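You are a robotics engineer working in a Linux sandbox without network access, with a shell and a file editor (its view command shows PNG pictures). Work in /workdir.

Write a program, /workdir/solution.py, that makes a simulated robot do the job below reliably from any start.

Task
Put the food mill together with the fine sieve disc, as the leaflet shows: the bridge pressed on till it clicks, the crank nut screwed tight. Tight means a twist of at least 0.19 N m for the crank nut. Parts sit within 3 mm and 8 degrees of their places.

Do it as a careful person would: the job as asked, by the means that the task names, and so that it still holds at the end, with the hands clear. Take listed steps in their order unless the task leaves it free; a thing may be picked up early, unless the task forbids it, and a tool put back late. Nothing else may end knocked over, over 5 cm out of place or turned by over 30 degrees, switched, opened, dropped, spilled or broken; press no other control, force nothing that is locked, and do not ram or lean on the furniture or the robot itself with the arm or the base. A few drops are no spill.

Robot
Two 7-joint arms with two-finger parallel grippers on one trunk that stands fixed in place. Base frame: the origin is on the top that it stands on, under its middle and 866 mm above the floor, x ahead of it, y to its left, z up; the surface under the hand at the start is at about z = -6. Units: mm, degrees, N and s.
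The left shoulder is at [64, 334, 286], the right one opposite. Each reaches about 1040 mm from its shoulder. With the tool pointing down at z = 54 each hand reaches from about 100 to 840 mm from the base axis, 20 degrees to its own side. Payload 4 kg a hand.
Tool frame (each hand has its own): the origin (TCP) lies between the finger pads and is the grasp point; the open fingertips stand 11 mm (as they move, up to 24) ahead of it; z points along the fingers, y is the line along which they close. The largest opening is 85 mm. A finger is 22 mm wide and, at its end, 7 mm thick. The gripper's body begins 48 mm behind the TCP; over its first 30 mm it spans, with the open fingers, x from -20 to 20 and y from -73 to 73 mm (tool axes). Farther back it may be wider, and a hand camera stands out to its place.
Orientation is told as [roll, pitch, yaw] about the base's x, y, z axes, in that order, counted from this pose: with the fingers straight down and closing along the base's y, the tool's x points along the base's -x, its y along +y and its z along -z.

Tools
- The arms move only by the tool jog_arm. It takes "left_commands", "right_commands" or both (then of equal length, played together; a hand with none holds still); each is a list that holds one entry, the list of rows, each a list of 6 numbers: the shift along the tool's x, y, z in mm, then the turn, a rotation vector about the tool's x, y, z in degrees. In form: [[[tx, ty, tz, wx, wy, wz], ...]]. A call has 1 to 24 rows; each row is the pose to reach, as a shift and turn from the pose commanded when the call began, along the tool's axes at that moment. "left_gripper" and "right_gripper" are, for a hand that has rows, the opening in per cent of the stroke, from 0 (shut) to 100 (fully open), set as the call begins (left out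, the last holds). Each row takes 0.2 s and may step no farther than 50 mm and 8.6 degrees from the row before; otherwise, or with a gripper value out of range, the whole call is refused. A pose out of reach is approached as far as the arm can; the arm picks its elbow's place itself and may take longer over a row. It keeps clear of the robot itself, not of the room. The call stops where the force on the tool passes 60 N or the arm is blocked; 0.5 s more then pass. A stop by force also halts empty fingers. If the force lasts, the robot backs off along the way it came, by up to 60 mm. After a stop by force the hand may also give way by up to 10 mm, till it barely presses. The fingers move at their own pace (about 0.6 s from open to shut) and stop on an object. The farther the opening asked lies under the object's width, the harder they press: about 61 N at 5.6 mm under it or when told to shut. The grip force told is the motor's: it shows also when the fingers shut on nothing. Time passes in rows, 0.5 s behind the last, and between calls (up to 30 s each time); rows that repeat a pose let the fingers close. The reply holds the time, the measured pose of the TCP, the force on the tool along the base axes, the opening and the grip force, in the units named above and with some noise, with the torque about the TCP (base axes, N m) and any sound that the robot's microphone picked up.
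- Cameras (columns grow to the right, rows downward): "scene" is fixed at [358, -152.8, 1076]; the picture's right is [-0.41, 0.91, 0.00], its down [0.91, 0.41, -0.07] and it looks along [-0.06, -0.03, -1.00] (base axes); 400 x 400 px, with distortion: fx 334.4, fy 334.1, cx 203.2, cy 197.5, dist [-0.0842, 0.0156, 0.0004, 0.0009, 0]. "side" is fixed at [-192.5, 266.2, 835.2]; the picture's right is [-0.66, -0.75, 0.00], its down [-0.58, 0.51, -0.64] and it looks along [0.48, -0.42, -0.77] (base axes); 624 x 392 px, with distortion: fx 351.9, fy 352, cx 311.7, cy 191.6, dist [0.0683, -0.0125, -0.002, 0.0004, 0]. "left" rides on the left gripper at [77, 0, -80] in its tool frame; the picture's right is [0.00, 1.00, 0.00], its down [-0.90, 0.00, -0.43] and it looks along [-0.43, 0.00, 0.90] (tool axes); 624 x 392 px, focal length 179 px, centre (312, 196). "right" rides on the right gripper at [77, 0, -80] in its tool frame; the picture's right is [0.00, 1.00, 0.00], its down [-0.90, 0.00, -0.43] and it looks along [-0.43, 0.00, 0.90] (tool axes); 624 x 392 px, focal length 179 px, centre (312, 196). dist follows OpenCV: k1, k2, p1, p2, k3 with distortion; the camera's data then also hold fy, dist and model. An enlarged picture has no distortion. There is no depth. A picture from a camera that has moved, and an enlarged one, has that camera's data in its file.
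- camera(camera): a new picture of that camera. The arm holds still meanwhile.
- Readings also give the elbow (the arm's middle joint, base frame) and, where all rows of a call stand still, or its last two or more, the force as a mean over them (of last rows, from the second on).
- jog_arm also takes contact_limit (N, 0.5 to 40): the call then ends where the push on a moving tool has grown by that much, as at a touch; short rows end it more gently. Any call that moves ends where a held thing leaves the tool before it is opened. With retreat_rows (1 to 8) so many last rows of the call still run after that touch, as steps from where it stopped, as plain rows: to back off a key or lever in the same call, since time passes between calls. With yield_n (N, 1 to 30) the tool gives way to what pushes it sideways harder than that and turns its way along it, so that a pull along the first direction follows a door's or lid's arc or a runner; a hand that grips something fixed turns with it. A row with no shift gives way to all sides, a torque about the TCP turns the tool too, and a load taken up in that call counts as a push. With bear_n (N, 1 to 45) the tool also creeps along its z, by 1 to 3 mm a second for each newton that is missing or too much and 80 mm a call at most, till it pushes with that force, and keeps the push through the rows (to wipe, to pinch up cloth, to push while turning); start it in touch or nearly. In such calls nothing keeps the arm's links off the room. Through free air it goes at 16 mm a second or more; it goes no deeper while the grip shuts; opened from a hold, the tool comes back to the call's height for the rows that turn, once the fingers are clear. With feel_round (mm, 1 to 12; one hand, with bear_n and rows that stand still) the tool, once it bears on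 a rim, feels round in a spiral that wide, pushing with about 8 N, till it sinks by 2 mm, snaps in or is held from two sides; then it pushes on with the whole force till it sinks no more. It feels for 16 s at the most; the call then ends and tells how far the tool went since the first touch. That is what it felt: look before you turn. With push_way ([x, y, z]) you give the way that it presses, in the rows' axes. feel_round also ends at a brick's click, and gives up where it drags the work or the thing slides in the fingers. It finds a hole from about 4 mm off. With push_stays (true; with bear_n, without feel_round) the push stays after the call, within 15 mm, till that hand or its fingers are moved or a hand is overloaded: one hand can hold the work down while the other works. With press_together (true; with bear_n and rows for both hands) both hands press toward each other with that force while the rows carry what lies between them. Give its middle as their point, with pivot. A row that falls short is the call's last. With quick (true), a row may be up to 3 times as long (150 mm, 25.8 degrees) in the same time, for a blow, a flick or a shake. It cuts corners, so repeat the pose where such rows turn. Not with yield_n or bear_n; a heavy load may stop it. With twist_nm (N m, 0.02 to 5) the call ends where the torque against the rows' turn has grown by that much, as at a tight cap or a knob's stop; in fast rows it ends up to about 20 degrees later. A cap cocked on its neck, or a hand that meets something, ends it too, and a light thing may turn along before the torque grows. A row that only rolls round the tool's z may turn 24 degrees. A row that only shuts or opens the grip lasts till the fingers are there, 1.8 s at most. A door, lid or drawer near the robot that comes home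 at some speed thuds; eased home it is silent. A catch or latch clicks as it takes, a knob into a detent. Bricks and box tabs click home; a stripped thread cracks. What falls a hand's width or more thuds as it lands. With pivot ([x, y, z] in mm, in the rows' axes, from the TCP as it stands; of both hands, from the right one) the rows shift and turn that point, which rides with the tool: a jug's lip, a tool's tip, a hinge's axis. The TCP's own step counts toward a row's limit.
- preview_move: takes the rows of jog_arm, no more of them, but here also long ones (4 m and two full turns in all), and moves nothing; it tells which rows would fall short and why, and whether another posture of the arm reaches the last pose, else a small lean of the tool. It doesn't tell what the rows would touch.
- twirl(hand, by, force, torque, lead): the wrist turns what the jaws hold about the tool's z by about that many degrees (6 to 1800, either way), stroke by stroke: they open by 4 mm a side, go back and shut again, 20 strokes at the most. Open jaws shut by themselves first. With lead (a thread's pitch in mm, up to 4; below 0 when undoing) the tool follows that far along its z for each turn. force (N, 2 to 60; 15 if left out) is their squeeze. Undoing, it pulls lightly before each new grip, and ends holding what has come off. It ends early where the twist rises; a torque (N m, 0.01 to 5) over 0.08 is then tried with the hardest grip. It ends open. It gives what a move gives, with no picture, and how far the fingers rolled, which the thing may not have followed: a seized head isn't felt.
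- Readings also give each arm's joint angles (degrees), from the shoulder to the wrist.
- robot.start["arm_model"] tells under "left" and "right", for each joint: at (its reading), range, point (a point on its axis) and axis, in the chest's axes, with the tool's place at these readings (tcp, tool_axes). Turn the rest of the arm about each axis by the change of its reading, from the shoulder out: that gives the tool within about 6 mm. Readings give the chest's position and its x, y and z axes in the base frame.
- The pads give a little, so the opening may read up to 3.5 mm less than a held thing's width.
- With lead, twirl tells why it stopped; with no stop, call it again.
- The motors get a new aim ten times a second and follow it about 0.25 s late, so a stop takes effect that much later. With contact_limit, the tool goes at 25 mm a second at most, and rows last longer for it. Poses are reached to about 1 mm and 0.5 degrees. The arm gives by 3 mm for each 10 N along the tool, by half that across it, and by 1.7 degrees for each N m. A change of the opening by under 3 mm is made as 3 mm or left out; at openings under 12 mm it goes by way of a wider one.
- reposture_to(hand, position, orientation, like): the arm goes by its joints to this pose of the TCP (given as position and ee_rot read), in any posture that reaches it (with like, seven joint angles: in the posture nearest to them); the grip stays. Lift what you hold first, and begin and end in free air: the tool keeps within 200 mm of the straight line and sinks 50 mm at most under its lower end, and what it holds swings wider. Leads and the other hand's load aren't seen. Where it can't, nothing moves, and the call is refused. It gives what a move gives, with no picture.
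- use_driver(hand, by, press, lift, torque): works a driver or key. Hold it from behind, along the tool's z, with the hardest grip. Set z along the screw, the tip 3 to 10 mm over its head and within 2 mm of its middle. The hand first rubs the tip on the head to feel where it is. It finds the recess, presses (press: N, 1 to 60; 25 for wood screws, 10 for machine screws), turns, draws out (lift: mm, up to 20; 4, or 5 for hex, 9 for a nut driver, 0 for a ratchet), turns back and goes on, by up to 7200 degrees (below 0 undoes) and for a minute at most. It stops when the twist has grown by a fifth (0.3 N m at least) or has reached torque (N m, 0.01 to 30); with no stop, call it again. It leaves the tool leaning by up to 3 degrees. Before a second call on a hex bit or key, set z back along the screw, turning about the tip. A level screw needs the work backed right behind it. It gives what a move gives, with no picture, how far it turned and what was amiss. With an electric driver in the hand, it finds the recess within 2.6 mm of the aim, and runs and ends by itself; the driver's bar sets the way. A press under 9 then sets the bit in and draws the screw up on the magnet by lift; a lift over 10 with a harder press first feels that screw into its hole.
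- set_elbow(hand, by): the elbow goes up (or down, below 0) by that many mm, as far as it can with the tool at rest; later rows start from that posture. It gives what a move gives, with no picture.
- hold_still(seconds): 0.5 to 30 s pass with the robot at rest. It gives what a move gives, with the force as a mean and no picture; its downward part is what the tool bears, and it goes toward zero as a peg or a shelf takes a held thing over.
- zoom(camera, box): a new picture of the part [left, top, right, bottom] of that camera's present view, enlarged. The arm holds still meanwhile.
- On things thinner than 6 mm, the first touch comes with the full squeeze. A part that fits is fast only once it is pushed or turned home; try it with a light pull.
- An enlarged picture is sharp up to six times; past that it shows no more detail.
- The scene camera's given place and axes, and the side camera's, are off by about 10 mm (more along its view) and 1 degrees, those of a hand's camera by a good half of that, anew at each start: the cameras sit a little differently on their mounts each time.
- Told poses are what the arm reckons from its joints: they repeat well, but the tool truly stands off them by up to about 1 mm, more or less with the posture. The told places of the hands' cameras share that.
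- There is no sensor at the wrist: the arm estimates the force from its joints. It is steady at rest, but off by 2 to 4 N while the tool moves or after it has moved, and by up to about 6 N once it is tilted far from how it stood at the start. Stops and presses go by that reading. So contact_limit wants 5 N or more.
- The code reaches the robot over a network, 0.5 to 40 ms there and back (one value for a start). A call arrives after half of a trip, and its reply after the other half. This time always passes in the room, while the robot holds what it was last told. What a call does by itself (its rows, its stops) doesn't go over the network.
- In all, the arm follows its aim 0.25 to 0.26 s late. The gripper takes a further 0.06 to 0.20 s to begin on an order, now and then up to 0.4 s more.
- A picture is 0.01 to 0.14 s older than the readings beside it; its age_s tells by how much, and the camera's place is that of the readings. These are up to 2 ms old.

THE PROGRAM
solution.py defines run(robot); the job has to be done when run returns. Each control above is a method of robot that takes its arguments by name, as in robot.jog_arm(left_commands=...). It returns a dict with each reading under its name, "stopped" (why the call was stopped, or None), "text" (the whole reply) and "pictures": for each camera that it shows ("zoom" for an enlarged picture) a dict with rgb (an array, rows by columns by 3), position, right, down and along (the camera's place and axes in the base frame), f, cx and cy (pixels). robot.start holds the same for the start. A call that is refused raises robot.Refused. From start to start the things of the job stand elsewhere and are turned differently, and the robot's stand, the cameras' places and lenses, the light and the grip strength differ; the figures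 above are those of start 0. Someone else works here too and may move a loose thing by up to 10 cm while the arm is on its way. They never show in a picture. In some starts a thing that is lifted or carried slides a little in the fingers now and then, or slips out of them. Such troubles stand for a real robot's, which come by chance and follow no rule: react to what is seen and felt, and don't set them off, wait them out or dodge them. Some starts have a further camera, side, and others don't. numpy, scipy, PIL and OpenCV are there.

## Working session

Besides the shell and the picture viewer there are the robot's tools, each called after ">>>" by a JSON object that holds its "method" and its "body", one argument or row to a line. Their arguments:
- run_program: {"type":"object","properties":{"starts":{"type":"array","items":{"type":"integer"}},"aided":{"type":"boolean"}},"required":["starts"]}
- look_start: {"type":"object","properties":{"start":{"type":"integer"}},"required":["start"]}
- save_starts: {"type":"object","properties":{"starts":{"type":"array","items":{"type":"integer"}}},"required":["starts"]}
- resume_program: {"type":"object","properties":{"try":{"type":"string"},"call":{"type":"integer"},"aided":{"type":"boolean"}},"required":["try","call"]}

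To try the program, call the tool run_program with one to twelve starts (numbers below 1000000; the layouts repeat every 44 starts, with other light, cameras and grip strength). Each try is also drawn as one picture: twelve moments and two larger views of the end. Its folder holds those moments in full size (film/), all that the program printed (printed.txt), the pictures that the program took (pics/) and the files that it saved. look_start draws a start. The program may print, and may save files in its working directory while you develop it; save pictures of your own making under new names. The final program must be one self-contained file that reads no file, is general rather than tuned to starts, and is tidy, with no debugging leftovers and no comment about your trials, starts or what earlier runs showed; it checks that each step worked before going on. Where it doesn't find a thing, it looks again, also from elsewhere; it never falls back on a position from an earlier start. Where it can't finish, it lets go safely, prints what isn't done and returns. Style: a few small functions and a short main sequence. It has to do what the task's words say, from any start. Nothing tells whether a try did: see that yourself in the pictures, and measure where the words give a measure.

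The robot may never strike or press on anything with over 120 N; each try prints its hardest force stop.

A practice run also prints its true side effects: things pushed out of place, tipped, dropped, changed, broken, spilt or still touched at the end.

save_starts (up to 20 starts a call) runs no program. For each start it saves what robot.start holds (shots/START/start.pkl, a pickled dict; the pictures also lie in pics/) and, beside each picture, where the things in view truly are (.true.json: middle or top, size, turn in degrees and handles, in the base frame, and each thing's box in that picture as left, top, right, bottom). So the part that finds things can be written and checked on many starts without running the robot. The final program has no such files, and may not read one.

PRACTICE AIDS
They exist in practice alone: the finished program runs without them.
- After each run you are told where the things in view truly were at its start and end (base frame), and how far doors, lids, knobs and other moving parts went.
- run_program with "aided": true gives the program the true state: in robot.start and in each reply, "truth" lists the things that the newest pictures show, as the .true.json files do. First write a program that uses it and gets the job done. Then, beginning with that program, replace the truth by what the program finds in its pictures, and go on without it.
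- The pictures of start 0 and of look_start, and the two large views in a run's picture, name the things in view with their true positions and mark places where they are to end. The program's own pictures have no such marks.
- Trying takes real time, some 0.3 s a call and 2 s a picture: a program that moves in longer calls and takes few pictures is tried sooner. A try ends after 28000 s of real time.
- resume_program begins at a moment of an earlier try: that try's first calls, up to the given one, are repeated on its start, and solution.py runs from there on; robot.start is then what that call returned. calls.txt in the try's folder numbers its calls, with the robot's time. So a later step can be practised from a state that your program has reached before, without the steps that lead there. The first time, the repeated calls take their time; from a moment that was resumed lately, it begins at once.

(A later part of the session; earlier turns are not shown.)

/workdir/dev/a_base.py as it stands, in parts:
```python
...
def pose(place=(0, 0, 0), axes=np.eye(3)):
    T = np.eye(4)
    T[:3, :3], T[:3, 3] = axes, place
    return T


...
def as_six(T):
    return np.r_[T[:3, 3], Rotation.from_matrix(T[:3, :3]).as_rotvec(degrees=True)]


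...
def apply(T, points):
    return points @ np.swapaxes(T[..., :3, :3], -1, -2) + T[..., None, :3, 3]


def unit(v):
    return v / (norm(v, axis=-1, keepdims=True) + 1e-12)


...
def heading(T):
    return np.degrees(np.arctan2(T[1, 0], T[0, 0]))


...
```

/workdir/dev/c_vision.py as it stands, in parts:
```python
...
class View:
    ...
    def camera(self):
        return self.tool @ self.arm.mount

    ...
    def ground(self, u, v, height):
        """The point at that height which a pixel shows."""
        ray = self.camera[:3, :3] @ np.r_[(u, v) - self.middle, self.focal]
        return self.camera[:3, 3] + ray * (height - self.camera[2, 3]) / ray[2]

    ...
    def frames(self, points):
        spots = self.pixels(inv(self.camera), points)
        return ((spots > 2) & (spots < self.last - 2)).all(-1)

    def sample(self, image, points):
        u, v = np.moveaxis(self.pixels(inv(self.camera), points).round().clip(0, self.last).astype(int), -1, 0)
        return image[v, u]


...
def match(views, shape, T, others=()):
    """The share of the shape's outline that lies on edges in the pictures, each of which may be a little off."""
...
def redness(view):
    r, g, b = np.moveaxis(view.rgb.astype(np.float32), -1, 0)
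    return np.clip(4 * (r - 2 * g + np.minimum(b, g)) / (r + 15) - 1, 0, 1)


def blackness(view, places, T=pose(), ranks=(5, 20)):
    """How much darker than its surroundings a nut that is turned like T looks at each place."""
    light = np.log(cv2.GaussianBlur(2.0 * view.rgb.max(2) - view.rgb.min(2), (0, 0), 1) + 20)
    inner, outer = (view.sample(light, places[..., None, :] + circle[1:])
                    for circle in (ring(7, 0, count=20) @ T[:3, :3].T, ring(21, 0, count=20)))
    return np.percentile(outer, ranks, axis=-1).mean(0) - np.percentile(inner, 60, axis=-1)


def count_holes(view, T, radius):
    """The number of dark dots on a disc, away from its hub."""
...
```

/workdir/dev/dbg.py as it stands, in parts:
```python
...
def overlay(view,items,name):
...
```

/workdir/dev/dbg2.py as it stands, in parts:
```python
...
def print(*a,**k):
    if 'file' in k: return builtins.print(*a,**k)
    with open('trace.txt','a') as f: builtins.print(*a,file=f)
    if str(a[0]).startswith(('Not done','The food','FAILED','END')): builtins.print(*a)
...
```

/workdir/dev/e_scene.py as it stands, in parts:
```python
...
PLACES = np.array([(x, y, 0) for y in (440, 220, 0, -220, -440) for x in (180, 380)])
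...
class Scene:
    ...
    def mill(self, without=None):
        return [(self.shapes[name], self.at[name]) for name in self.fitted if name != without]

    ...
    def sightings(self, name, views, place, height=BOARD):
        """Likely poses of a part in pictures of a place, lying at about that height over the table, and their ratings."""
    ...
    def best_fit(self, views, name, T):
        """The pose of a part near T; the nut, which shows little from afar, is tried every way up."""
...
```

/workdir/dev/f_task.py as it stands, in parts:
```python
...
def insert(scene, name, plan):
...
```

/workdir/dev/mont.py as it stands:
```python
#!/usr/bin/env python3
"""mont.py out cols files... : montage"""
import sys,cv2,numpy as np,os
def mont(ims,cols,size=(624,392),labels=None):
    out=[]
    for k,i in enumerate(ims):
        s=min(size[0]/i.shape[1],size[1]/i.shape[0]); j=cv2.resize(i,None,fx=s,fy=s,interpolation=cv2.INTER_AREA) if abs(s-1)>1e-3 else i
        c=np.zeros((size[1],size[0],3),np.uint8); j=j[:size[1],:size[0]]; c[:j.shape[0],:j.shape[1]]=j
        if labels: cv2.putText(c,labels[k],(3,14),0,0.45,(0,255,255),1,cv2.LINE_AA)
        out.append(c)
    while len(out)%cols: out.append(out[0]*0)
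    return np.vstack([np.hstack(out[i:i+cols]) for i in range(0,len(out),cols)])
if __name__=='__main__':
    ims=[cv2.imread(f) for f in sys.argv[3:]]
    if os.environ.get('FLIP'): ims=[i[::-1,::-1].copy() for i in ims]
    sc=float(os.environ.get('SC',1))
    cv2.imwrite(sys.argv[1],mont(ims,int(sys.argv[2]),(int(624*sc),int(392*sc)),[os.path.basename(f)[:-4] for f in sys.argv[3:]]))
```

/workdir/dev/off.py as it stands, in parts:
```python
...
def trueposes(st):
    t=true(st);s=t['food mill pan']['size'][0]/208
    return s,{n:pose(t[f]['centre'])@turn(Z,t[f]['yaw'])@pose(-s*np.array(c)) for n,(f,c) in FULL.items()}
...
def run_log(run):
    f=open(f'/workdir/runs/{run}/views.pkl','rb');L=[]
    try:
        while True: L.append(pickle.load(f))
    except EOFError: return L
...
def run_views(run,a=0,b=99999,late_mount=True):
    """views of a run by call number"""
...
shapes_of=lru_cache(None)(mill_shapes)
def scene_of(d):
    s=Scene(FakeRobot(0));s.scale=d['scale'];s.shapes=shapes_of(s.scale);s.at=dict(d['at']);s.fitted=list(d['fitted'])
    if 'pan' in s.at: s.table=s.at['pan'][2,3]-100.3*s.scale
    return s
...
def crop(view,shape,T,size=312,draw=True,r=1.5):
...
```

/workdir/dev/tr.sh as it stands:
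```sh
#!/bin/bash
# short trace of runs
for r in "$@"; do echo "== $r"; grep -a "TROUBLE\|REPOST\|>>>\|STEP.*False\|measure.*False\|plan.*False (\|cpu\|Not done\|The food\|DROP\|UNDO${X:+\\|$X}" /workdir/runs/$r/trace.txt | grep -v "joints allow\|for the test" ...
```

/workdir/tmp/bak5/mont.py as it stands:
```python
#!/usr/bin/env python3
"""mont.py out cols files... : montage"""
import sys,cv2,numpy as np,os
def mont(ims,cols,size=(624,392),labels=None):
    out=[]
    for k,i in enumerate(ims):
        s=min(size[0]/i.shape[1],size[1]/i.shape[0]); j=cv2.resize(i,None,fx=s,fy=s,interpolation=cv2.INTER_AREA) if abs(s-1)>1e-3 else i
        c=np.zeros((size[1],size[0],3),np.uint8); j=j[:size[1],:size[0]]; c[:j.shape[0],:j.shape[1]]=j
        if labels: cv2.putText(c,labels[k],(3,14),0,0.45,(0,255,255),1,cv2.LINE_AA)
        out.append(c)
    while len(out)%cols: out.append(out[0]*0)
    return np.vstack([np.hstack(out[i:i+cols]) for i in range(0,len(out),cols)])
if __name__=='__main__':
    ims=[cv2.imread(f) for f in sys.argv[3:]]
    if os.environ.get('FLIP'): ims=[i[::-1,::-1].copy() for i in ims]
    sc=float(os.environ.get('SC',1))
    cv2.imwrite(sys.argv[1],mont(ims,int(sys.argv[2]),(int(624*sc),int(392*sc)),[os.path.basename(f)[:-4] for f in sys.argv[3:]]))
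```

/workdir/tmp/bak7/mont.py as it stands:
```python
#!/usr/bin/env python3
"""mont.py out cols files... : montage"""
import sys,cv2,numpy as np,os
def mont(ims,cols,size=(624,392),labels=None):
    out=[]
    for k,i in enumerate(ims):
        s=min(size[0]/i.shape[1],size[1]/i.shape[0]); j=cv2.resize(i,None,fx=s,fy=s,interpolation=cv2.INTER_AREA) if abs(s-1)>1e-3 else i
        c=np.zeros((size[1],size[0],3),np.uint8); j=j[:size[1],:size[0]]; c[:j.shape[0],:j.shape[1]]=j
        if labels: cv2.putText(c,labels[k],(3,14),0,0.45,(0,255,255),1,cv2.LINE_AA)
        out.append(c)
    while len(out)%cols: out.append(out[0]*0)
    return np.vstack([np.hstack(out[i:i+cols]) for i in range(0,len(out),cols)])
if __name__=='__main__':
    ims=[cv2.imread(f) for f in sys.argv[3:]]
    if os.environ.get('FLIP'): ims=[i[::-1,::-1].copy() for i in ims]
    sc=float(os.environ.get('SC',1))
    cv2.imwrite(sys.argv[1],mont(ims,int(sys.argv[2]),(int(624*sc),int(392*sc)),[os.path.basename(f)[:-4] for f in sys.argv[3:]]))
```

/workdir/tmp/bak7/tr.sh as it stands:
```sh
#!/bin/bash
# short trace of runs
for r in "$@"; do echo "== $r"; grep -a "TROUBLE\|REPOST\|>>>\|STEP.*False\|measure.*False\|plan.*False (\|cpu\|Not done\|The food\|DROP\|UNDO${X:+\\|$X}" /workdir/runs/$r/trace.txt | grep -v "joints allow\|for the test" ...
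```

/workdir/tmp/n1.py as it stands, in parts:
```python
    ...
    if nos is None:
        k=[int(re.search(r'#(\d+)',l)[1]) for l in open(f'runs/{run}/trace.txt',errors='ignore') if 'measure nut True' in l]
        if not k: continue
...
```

```bash
cd /workdir && W=150 bash dev/tr.sh 037_start105 037_start79 037_start84 037_start95 037_start109 037_start96
```

```text
== 037_start105
[ 628 #175] TROUBLE the pan is nowhere to be seen 
[ 979 #312] TROUBLE it slides in the fingers 
 >>> [ 1125 #382] jog_arm stopped in row 6 (right hand): the held thing left the tool; the commanded pose is now the measured one
[ 1127 #382] TROUBLE it slipped out of the fingers 
[ 1140 #391] measure bridge False
[ 1222 #419] TROUBLE something is in the way of the fingers 
 >>> [ 1318 #476] jog_arm 25 heard: snap
[ 1484 #544] plan nut False ('right', ([ 4.5, 16.6, 19. ]), 'lean 17/48 cost 8.3', '[ 249.6 -299. 6.4] up[-0.78 -0.29 0.55] h-69.4', '->', '[ 304. -26
The food mill is put together.
cpu 903
== 037_start79
 >>> [ 487 #208] jog_arm 25 heard: snap
 >>> [ 557 #230] jog_arm stopped in row 7 (right hand): the held thing left the tool; the commanded pose is now the measured one
[ 560 #230] TROUBLE it slipped out of the fingers 
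[ 572 #239] measure crank False
[ 648 #265] plan crank False ('right', ([61.5, 9.7, 42.5]), 'lean 55/37 cost 17.4', '[ 207.7 -340.1 10.1] up[-0.51 -0.86 -0.03] h-30.8', '->', '[ 241.
[ 679 #280] TROUBLE it slides in the fingers 
[ 733 #303] plan crank False ('right', ([61.5, 11. , 44.1]), 'lean 53/37 cost 18.1', '[ 212.9 -332.1 11.4] up[-0.56 -0.83 -0. ] h-33.8', '->', '[ 309.
[ 775 #320] TROUBLE it slipped out of the fingers 
[ 791 #330] measure crank False
[ 870 #355] TROUBLE it has been moved 
[ 884 #365] measure crank False
[ 993 #405] TROUBLE it slides in the fingers 
 >>> [ 1067 #448] jog_arm 8 the right tool went since the first touch: [2.1, -2.0, 0.0]
The food mill is put together.
cpu 422
== 037_start84
 >>> [ 487 #217] jog_arm 45 heard: snap
 >>> [ 725 #315] jog_arm left hand out of reach, approached as far as the arm can: row 9 (row 9: joint 1, 6 at its end (1 is at the shoulder); short b
The food mill is put together.
cpu 312
== 037_start95
 >>> [ 483 #209] jog_arm 15 heard: snap
 >>> [ 575 #247] jog_arm 8 the right tool went since the first touch: [0.2, -2.6, -11.1]
 >>> [ 575 #247] jog_arm 8 stopped in row 4 (right hand): it sank and bears again, or is held from two sides; the commanded pose is now the measured o
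[ 645 #271] plan nut False ('right', ([ 0. , 21.1, 12.9]), 'lean 9/8 cost 5.2', '[214.2 -93.5 6.9] up[-0.98 0.21 0.02] h-101.9', '->', '[256. -86.8 17
[ 754 #312] plan nut False ('left', ([ 0. , 17.6, 17.7]), 'lean 30/40 cost 5.4', '[255.9 -86.8 18.6] up[-0. -1. 0.] h-0.0', '->', '[265.6 -45.2 7.5] u
The food mill is put together.
cpu 359
== 037_start109
[ 213 #87] TROUBLE the fingers missed it 
[ 228 #97] measure disc False [(189), (24)]
 >>> [ 584 #250] jog_arm 15 heard: snap
 >>> [ 679 #287] jog_arm 8 the right tool went since the first touch: [1.4, 4.5, -8.1]
 >>> [ 679 #287] jog_arm 8 stopped in row 4 (right hand): it sank and bears again, or is held from two sides; the commanded pose is now the measured o
 >>> [ 688 #288] jog_arm 8 the right tool went since the first touch: [-0.9, -0.6, -10.9]
 >>> [ 688 #288] jog_arm 8 stopped in row 4 (right hand): it sank and bears again, or is held from two sides; the commanded pose is now the measured o
[ 729 #309] measure nut False [0.05, -0.08, 0.04]
 >>> [ 862 #351] jog_arm 8 the left tool went since the first touch: [0.4, 3.3, -2.8]
The food mill is put together.
cpu 348
== 037_start96
 >>> [ 462 #204] jog_arm 25 heard: snap
 >>> [ 658 #285] jog_arm 8 the left tool went since the first touch: [1.0, 2.3, 0.0]
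 >>> [ 675 #286] jog_arm 8 the left tool went since the first touch: [1.2, 1.4, -0.2]
The food mill is put together.
cpu 291
```

```bash
cd /workdir && grep -a "" runs/037_start105/trace.txt | head -48 | cut -c1-190; grep -a "calibrate [lr]" runs/03[57]*/trace.txt | grep -a True | sed 's/trace.txt//; s/ up.*h/ h/' | cut -c6-190
```

```text
[   73 #49] sightings []
[  120 #59] sightings []
[  166 #69] sightings []
[  214 #80] sightings []
[  262 #90] sightings []
[  306 #99] sightings []
[  359 #111] sightings []
[  413 #123] sightings []
[  463 #135] sightings []
[  511 #146] sightings []
[  570 #161] sightings []
[  628 #175] sightings []
[  628 #175] TROUBLE the pan is nowhere to be seen ['_run_module_as_main', '_run_code', '<module>', 'run', 'run', 'attempt', 'get_bearings']
find the pan: the pan is nowhere to be seen
[  724 #224] sightings [([379, 17, 92], 0.75)]
   fit [  774 #235] calibrate pan 0.58 [377.8  16.3  94.4] up[0.  0.1] h-84.0 d [ 1.2 -2.   2.1 -0.  -0.   0.4]
[  774 #235] calibrate right True scale 0.950 table -2.1 mount [ 0.83 -6.24 -5.59  0.29 -0.06 -0.34] [377.4  15.5  93.2] up[0.  0.1] h-84.3 [0.98 1.   0.98]
   fit [  804 #248] calibrate pan 0.62 [376.8  16.2  96.2] up[0.1 0. ] h-84.5 d [-0.8 -0.4  3.1 -0.   0.  -0.2]
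[  804 #248] calibrate left True scale 0.945 table -0.1 mount [-2.91  0.07 -2.59  0.06  0.5  -0.36] [376.9  16.4  94.7] up[0.1 0. ] h-84.3 [0.98 1.   0.98]
[  804 #248] STEP find the pan True
[  804 #248] sightings [([155, 192, 12], 0.88), ([177, 167, 49], 0.55)]
[  846 #255] measure disc True [np.int64(367), np.int64(367)]
[  846 #255] plan disc True ('right', array([-3.8, -3.8, 29.7]), 'lean 15/15 cost 3.9', '[156.1 192.   12.6] up[ 0. -0.] h61.5', '->', '[376.9  16.4  26.7] up[0. 0.] h50.7')
   fit [  867 #262] still_there disc 0.81 [156.6 190.8  11.3] up[-0.   0.2] h61.4 d [-0.8 -1.  -1.2 -0.1  0.1 -0. ]
   fit [  879 #270] check_load disc 0.87 [157.3 191.3  38.8] up[-0.2 -0.1] h62.9 d [-0.8 -0.7 -4.6  0.  -0.   1.2]
[  879 #270] picked disc 20.9 of 20.8 slid [-0.8 -0.7 -4.6  0.  -0.   1.2]
   fit [  885 #274] still_there pan 0.89 [377.9  14.5  94.7] up[0.1 0.1] h-84.3 d [ 2.   0.8  0.  -0.1 -0.1  0. ]
   fit [  885 #275] check_load disc 0.89 [377.   16.2 176.7] up[-0.1 -0.3] h52.1 d [-0.   0.  -0.  -0.2 -0.   1.6]
   fit [  893 #277] check_load disc 0.86 [378.2  12.6  57.3] up[-0.   0.3] h49.7 d [ 0.  -0.  -0.   0.1  0.  -1.1]
   fit [  893 #278] still_there pan 0.63 [377.7  14.2  94.3] up[0.2 0. ] h-84.0 d [ 0.3 -0.2 -0.4 -0.   0.1  0.3]
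[  900 #281] lowered -1.2 off [ 0.3  0.2 -1.2 -0.1  0.  -0.1] F [ 2.2 -0.7  0.4]
   fit [  915 #291] review pan 0.84 [377.5  15.7  93.6] up[0.2 0. ] h-84.2 d [-1.5 -0.  -0.7  0.   0.  -0.2]
   fit [  915 #291] review disc 0.74 [377.2  15.7  24.9] up[ 0.5 -0.4] h50.2 d [ 0.9  1.2 -1.4  0.6 -0.  -0.8]
[  915 #291] STEP put in the fine sieve disc True
[  915 #291] sightings [([320, -201, 26], 0.77), ([339, 17, 56], 0.71), ([160, 192, 11], 0.66), ([344, 338, 30], 0.69)]
[  953 #297] measure paddle True
[  953 #297] plan paddle True ('right', array([ 0. ,  0. , 53.7]), 'lean 0/0 cost 0.0', '[ 321.7 -203.    25. ] up[-0. -0.] h-58.4', '->', '[377.5  15.7  40.7] up[0. 0.] h0.0')
   fit [  962 #301] still_there paddle 0.88 [ 322.  -203.1   25.3] up[0. 0.] h-58.2 d [ 0.3  0.2  0.3 -0.  -0.   0.2]
   fit [  974 #309] check_load paddle 0.82 [ 321.6 -203.    47.3] up[0.2 0.2] h-55.9 d [ 0.6  0.6 -7.9 -0.1 -0.2  2.5]
[  979 #312] TROUBLE it slides in the fingers ['<module>', 'run', 'run', 'attempt', 'put_on', 'pick']
put in the paddle: it slides in the fingers
[  992 #321] measure paddle True
   fit [ 1004 #327] review pan 0.85 [377.6  15.7  93.7] up[ 0.2 -0. ] h-84.2 d [ 0.   0.1  0.1 -0.   0.  -0.1]
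   fit [ 1004 #327] review disc 0.77 [377.2  15.7  24.4] up[0.4 0.6] h50.4 d [-0.   0.  -0.5 -0.8  0.7  0.2]
[ 1004 #327] plan paddle True ('right', array([ 0. ,  0. , 53.7]), 'lean 0/0 cost 0.0', '[ 321.9 -203.    24. ] up[-0.2  0. ] h-56.0', '->', '[377.6  15.7  40.8] up[0. 0.] h0.0')
   fit [ 1014 #331] still_there paddle 0.87 [ 321.9 -202.8   24.3] up[-0.2 -0. ] h-56.2 d [-0.1  0.1  0.3  0.1  0.  -0.2]
   fit [ 1026 #339] check_load paddle 0.81 [ 322.1 -202.6   54.6] up[0.  0.1] h-55.8 d [ 0.3  0.2  0.6  0.  -0.4  0.1]
[ 1026 #339] picked paddle 13.9 of 14.2 slid [ 0.3  0.2  0.6  0.  -0.4  0.1]
035_start61/:[  129 #60] calibrate right True scale 0.951 table -3.2 mount [ 6.81 -0.33 -6.54 -0.02  0.03  0.18] [378.5  15.   92.2] h-84.5 [1.   1.   0.99]
035_start61/:[  159 #73] calibrate left True scale 0.947 table -1.7 mount [ 8.19  2.51 -5.72  0.02 -0.1   0.33] [378.3  16.1  93.3] h-84.3 [1.   1.   0.97]
035_start62/:[  123 #60] calibrate right True scale 0.963 table -6.7 mount [-0.18  0.02  2.54 -0.64 -0.24 -0.27] [381.4  54.9  89.9] h-104.2 [0.98 1.   0.98]
035_start62/:[  154 #73] calibrate left True scale 0.963 table -6.7 mount [-4.35 -5.73  5.21 -0.52  0.4  -0.21] [381.1  55.1  89.9] h-104.1 [1.   1.   0.98]
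035_start65/:[  127 #61] calibrate right True scale 0.947 table -8.6 mount [  2.88  -1.16 -11.81  -0.31  -0.3    0.27] [335.5 104.5  86.3] h-101.2 [1.   1.   0.99]
035_start65/:[  157 #74] calibrate left True scale 0.945 table -8.9 mount [-5.84  2.32 -1.05  0.4   0.23  0.34] [335.8 103.5  85.9] h-101.5 [0.99 0.99 0.97]
035_start83/:[  118 #60] calibrate right True scale 0.956 table -2.3 mount [-3.54 -5.18  0.94 -0.46  0.1  -0.27] [256.4  90.4  93.6] h92.5 [1.   1.   0.97]
035_start83/:[  150 #75] calibrate left True scale 0.957 table -3.9 mount [-2.82  2.24  6.06 -0.07 -0.41 -0.24] [255.9  89.1  92.1] h92.6 [0.98 1.   0.99]
037_start105/:[  774 #235] calibrate right True scale 0.950 table -2.1 mount [ 0.83 -6.24 -5.59  0.29 -0.06 -0.34] [377.4  15.5  93.2] h-84.3 [0.98 1.   0.98]
037_start105/:[  804 #248] calibrate left True scale 0.945 table -0.1 mount [-2.91  0.07 -2.59  0.06  0.5  -0.36] [376.9  16.4  94.7] h-84.3 [0.98 1.   0.98]
037_start109/:[  125 #61] calibrate right True scale 0.947 table -8.9 mount [ 3.44  4.53  4.48 -0.09  0.06  0.66] [335.3 103.8  86. ] h-101.4 [1. 1. 1.]
037_start109/:[  155 #74] calibrate left True scale 0.943 table -7.5 mount [-7.83 -1.85  2.71 -0.34  0.19 -0.14] [334.8 104.1  87. ] h-101.3 [1.   1.   0.99]
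037_start79/:[  127 #60] calibrate right True scale 0.962 table -8.7 mount [ 2.69 -1.61 -2.13  0.05 -0.06 -0.04] [356.1 -30.3  87.7] h-86.1 [0.97 1.   0.99]
037_start79/:[  158 #73] calibrate left True scale 0.961 table -8.8 mount [-1.13  0.32 -5.29  0.19  0.2  -0.11] [355.7 -29.4  87.6] h-86.0 [0.97 0.99 0.98]
037_start84/:[  122 #61] calibrate right True scale 0.984 table -5.4 mount [-0.46  1.05 -4.75 -0.27  0.42 -0.51] [319.4 201.9  93.3] h-75.4 [0.99 1.   0.99]
037_start84/:[  152 #75] calibrate left True scale 0.978 table -2.9 mount [-6.49 -0.23  5.85 -0.49  0.08  0.33] [318.9 201.8  95.2] h-75.4 [0.99 1.   0.99]
037_start95/:[  120 #60] calibrate right True scale 0.950 table -2.8 mount [ 6.63  0.75 -7.84  0.3   0.05 -0.26] [418.5 117.4  92.5] h-87.6 [1.   1.   0.99]
037_start95/:[  150 #73] calibrate left True scale 0.946 table -2.1 mount [-3.91 -0.81 -3.72 -0.32  0.27  0.09] [417.1 117.1  92.8] h-87.7 [0.99 1.   0.99]
037_start96/:[  119 #61] calibrate right True scale 0.954 table -10.3 mount [-5.91  6.91  8.3   0.32  0.2  -0.58] [406.1 179.1  85.3] h-92.5 [1.   1.   0.98]
037_start96/:[  146 #74] calibrate left True scale 0.955 table -11.8 mount [ -4.     1.09 -16.57   0.78   0.04  -0.15] [406.6 177.7  83.9] h-92.5 [0.99 1.   0.95]
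```

```bash
cd /workdir && cat > tmp/q1.py <<'E'
import sys; sys.path.insert(0,'dev')
from off import *
run='037_start105';L=run_log(run);last={}
for d in L:
    m=as_six(inv(d['told'])@d['mount'])
    if d['side'] not in last or norm(m-last[d['side']])>.01: print(d['no'],d['side'],m,d['by'][-4:])
    last[d['side']]=m
V=run_views(run,0,70,late_mount=False)
sc=scene_of(L[0]);ims=[]
for n,v in V.items():
    if 'look' in v.d['by'] and n<=49:
        k=len(ims); S=sc.sightings('pan',[v],PLACES[k]); 
        print(n,PLACES[k],[(round(float(a),2),round(float(match([v],sc.shapes['pan'],T)),2),round(float(v.sample(redness(v),apply(T,sc.shapes['pan'].reds)).mean()),2),np.int32(T[:3,3]).tolist(),int(heading(T))) for a,T in S[:2]])
        ims.append(cv2.resize(overlay(v,[(sc.shapes['pan'],S[0][1],())],None),(312,196)))
F=[cv2.resize(overlay(v,[],None),(312,196)) for n,v in V.items() if 'sight_fingers' in v.d['by']]
ims+=F
cv2.imwrite('tmp/m.png',np.vstack([np.hstack(ims[i:i+4]) for i in range(0,16,4)]))
E
python3 tmp/q1.py
```

```text
4 left [ 0. -0.  0. -0. -0. -0.] ['get_bearings', 'sight_fingers', 'photo', '_view']
12 right [-0.  0.  0.  0. -0.  0.] ['get_bearings', 'sight_fingers', 'photo', '_view']
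19 left [-2.9  -0.26 -2.38 -0.15  0.48 -0.39] ['look', 'look', 'photo', '_view']
46 right [ 0.3  -9.07 -3.85 -1.16  0.11 -0.49] ['look', 'look', 'photo', '_view']
194 left [-2.55 -0.36 -2.3  -0.16  0.3  -0.36] ['look', 'look', 'photo', '_view']
221 right [ 0.93 -6.82 -5.2   0.01 -0.08 -0.29] ['look', 'look', 'photo', '_view']
248 right [ 0.83 -6.24 -5.59  0.29 -0.06 -0.34] ['run', 'run', '<lambda>', '_view']
251 left [-2.91  0.07 -2.59  0.06  0.5  -0.36] ['look', 'look', 'photo', '_view']
19 [180 440   0] [(0.0, 0.19, 0.0, [153, 510, 96], 146), (0.0, 0.14, 0.0, [200, 447, 100], 40)]
22 [380 440   0] [(0.12, 0.12, 0.48, [449, 471, 108], -150), (0.14, 0.15, 0.57, [387, 472, 100], 178)]
25 [180 220   0] [(0.0, 0.13, 0.0, [81, 310, 103], -42), (0.0, 0.18, 0.0, [201, 101, 106], -163)]
28 [380 220   0] [(0.0, 0.17, 0.0, [507, 266, 82], -41), (0.0, 0.17, 0.0, [516, 273, 81], 25)]
31 [180   0   0] [(0.0, 0.7, 0.26, [378, 18, 91], -81), (0.09, 0.09, 0.44, [128, -17, 112], 97)]
34 [380   0   0] [(0.0, 0.84, 0.37, [377, 18, 90], -84), (0.0, 0.73, 0.0, [377, 18, 90], 94)]
37 [ 180 -220    0] [(0.0, 0.1, 0.0, [260, -277, 109], 60), (0.0, 0.08, 0.0, [285, -235, 81], 36)]
40 [ 380 -220    0] [(0.0, 0.11, 0.01, [483, -202, 84], -39), (0.0, 0.11, 0.25, [423, -213, 108], -10)]
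46 [ 180 -440    0] [(0.0, 0.14, 0.0, [277, -446, 94], 117), (0.0, 0.13, 0.17, [248, -449, 91], 117)]
49 [ 380 -440    0] [(0.0, 0.24, 0.0, [380, -472, 93], 164), (0.06, 0.08, 0.47, [416, -390, 98], 147)]
```

View /workdir/tmp/m.png

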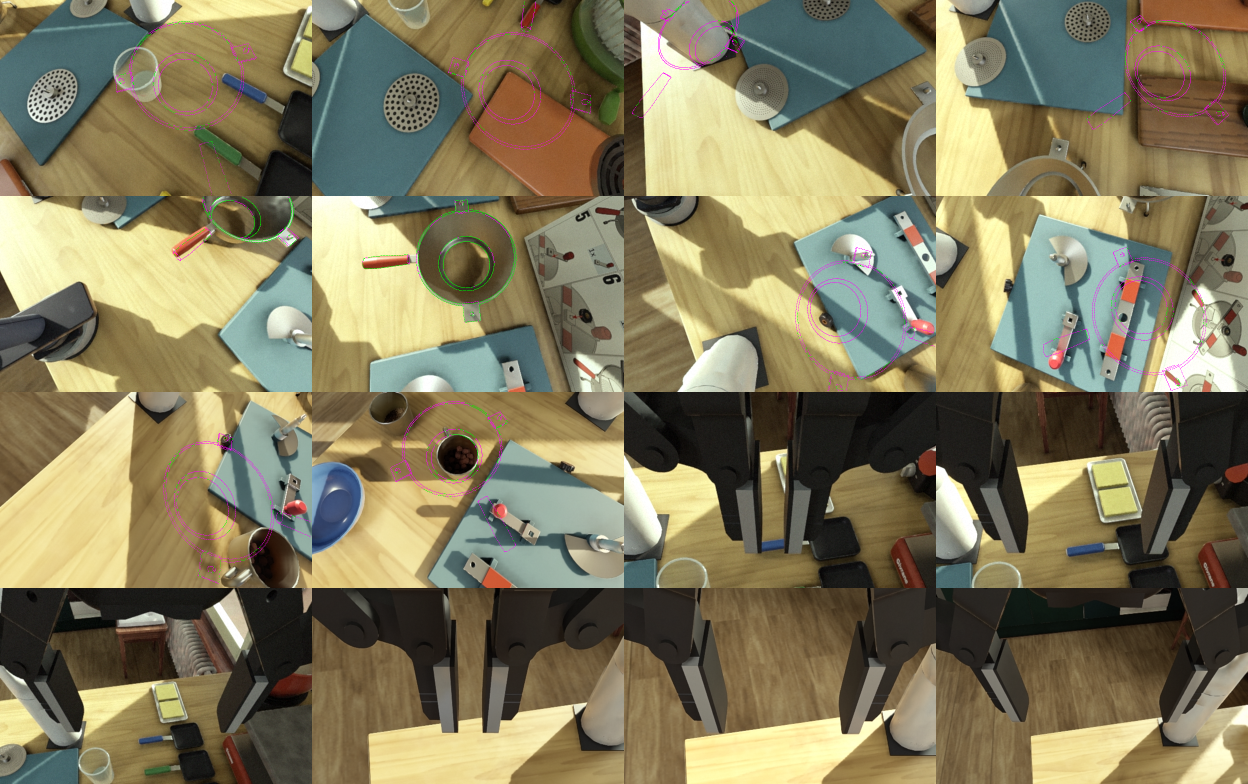

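```bash
cd /workdir && cat > tmp/q2.py <<'E'
import sys; sys.path.insert(0,'dev')
from off import *
for run in sys.argv[1:]:
    st=int(run.split('start')[1]); s,P=trueposes(st%44); L=run_log(run); sh=shapes_of(round(s,3))
    end=[d['no'] for d in L if 'calibrate' in d['by']][0]; end=min(end,52)
    V=[v for v in run_views(run,18,end-1).values()]; o=[]
    for name in ('pan','bridge','crank'):
        T=next((d['at'][name] for d in L if name in d['at']),P[name])
        if norm((T-P[name])[:3,3])>8: T=P[name]
        pts=apply(T,sh[name].reds)
        vs=sorted([v for v in V if v.frames(apply(T,sh[name].points)).mean()>.8],key=lambda v:norm((v.camera-T)[:2,3]))[:2]
        o.append(name+' '+' '.join('%.2f/%.2f'%(v.sample(redness(v),pts).mean(),v.sample(cv2.dilate(redness(v),np.ones((5,5))),pts).mean()) for v in vs))
    for name,k in (('nut',3),('disc',2)):
        i=next((i for i,d in enumerate(L) if name in d['at']),None)
        if i is None: continue
        T=L[i]['at'][name]; ms=[e['no'] for e in L[:i] if 'measure' in e['by']][-k:]; vs=[run_views(run,n,n)[n] for n in ms]
        o.append(name+' '+' '.join('%.2f'%blackness(v,T[:3]@(*sh[name].middle,1),T,[35]) if name=='nut' else '%d'%count_holes(v,T,sh[name].radius) for v in vs)+' m%.2f'%match(vs,sh[name],T))
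    print(st,*o,sep=' | ',flush=True)
E
(OMP_NUM_THREADS=1 python3 tmp/q2.py 037_start105 037_start79 037_start84 037_start95 037_start109 037_start96 027_start44 027_start57 > tmp/o1 2>&1 &  OMP_NUM_THREADS=1 python3 tmp/q2.py 035_start61 035_start62 035_start65 035_start83 032_start13 032_start20 032_start35 028_start51 028_start39 028_start48 > tmp/o2 2>&1; wait); cat tmp/o1 tmp/o2
```

```text
105 | pan 0.53/0.73 0.55/0.65 | bridge 0.42/0.49 | crank 0.71/0.82 1.00/1.00 | nut 0.09 0.57 0.33 m0.81 | disc 365 361 m0.87
79 | pan 1.00/1.00 0.95/0.99 | bridge 0.64/0.71 0.00/0.00 | crank 0.90/1.00 0.77/0.96 | nut 1.18 1.27 1.26 m0.84 | disc 367 361 m0.92
84 | pan 1.00/1.00 0.85/0.99 | bridge 0.97/0.98 0.34/0.36 | crank 0.81/0.95 0.93/1.00 | nut 0.84 0.81 0.68 m0.65 | disc 367 359 m0.87
95 | pan 0.75/1.00 1.00/1.00 | bridge 0.99/1.00 | crank 0.65/0.69 0.42/0.60 | nut 1.03 0.95 0.92 m0.77 | disc 367 361 m0.92
109 | pan 0.97/1.00 0.93/0.97 | bridge 1.00/1.00 0.74/0.76 | crank 0.43/0.63 0.61/0.75 | nut 1.14 1.13 1.23 m0.75 | disc 367 361 m0.95
96 | pan 1.00/1.00 | bridge 0.86/0.91 1.00/1.00 | crank 1.00/1.00 1.00/1.00 | nut 0.85 0.73 0.28 m0.70 | disc 367 355 m0.92
44 | pan 0.93/1.00 | bridge 1.00/1.00 | crank 0.75/0.89 0.77/0.93 | nut 0.00 0.97 1.03 m0.75 | disc 364 362 m0.91
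57 | pan 0.92/0.95 | bridge 0.70/0.73 | crank 0.96/1.00 0.70/0.83 | nut 0.00 0.81 0.93 m0.73 | disc 367 353 m0.90
61 | pan 1.00/1.00 1.00/1.00 | bridge 1.00/1.00 1.00/1.00 | crank 0.85/0.98 0.93/0.99 | nut 0.81 0.80 0.98 m0.82 | disc 367 362 m0.91
62 | pan 1.00/1.00 | bridge 1.00/1.00 0.80/0.83 | crank 1.00/1.00 1.00/1.00 | nut 0.72 0.58 0.93 m0.73 | disc 367 362 m0.87
65 | pan 0.97/1.00 0.89/0.97 | bridge 0.97/0.99 0.54/0.59 | crank 0.72/0.86 0.99/1.00 | nut 1.06 0.98 1.15 m0.70 | disc 367 363 m0.96
83 | pan 0.88/1.00 0.98/1.00 | bridge 1.00/1.00 0.59/0.61 | crank 0.85/0.97 0.97/1.00 | nut 1.02 1.04 0.99 m0.68 | disc 367 361 m0.89
13 | pan 1.00/1.00 | bridge 1.00/1.00 | crank 1.00/1.00 0.83/0.94 | disc 367 353 m0.84
20 | pan 0.46/0.79 0.85/0.93 | bridge 0.89/0.95 0.79/0.85 | crank 1.00/1.00 0.86/1.00 | disc 356 367 m0.95
35 | pan 0.50/0.73 0.56/0.74 | bridge 0.97/1.00 0.39/0.42 | crank 0.29/0.43 0.29/0.39 | disc 367 364 m0.94
51 | pan 0.49/0.81 | bridge 0.97/1.00 | crank 0.76/0.93 0.66/0.88 | nut 0.00 0.89 1.00 m0.76 | disc 367 360 m0.84
39 | pan 0.85/0.98 0.92/1.00 | bridge 0.63/0.75 0.53/0.61 | crank 0.89/0.94 0.99/1.00 | disc 367 362 m0.87
48 | pan 0.56/0.84 0.84/0.94 | bridge 1.00/1.00 0.72/0.75 | crank 0.81/0.91 0.97/1.00 | disc 364 352 m0.81
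```

```bash
cd /workdir && cat > tmp/q3.py <<'E'
import sys; sys.path.insert(0,'dev')
from off import *
ims=[]
for f in sorted(glob.glob('runs/03[4-9]*/trace.txt')):
    run=f.split('/')[1]; L=run_log(run); txt=open(f,errors='ignore').read().split('\n')
    k=0
    for j,l in enumerate(txt):
        if 'measure nut False' in l or ('measure nut True' in l and '105' in run):
            k+=1
            if k>3: break
            no=int(re.search(r'#(\d+)',l)[1]); ds=[d for d in L if d['no']<=no][-3:]
            if len({d['no'] for d in ds})<3: continue
            vs=[run_views(run,d['no'],d['no'])[d['no']] for d in ds]; sc=scene_of(ds[-1])
            # guess: where the view axes meet
            A=np.zeros((3,3));b=np.zeros(3)
            for v in vs:
                e=v.camera[:3,3];r=unit(v.ground(312,196,0)-e);M=np.eye(3)-np.outer(r,r);A+=M;b+=M@e
            g=np.linalg.solve(A,b); sh=sc.shapes['nut']
            T=sc.best_fit(vs,'nut',pose(g-sh.middle)); bl=[blackness(v,T[:3]@(*sh.middle,1),T,[35]) for v in vs]; m=match(vs,sh,T,sc.mill('nut'))
            print(run,no,np.int32(g),np.round(bl,2),'%.2f'%m,flush=True)
            im=np.hstack([crop(v,sh,T,110,False,2.5) for v in vs]); cv2.putText(im,'%s %.2f m%.2f'%(run[-3:],max(bl),m),(2,12),0,.45,(0,255,255),1); ims.append(im)
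while len(ims)%4: ims.append(ims[0]*0)
cv2.imwrite('tmp/m.png',np.vstack([np.hstack(ims[i:i+4]) for i in range(0,len(ims),4)]))
E
timeout 560 python3 tmp/q3.py; grep -a "sightings" runs/037_start105/trace.txt | tail -2 | cut -c1-200
```

```text
034_start13 1149 [372 164   4] [ 0.21  0.93 -0.02] 0.18
034_start13 1193 [102 295   5] [ 0.88  0.88 -0.01] 0.11
034_start13 1205 [ 30 290   6] [ 0.89  0.85 -0.01] 0.19
035_start62 265 [543 -52   8] [-0.17 -0.13 -0.09] 0.30
035_start62 277 [ 164 -507    8] [0.39 0.57 0.6 ] 0.47
035_start65 779 [ 254 -222    5] [ 0.01 -0.   -0.  ] 0.06
035_start83 309 [ 119 -195    5] [0.73 0.97 0.67] 0.53
037_start105 541 [ 246 -298   14] [0.1  0.58 0.32] 0.82
037_start105 575 [ 304 -266   22] [0.71 0.76 0.53] 0.74
037_start109 309 [ 254 -220    4] [-0.04 -0.04 -0.03] 0.51
[ 1325 #478] sightings [([387, -286, 21], 0.89), ([304, 19, 40], 0.67), ([390, 580, 28], 0.59), ([406, 555, 22], 0.51)]
[ 1446 #532] sightings [([247, -300, 5], 0.83), ([440, -140, 5], 0.7), ([390, -442, 5], 0.69), ([325, -202, 5], 0.67)]
```

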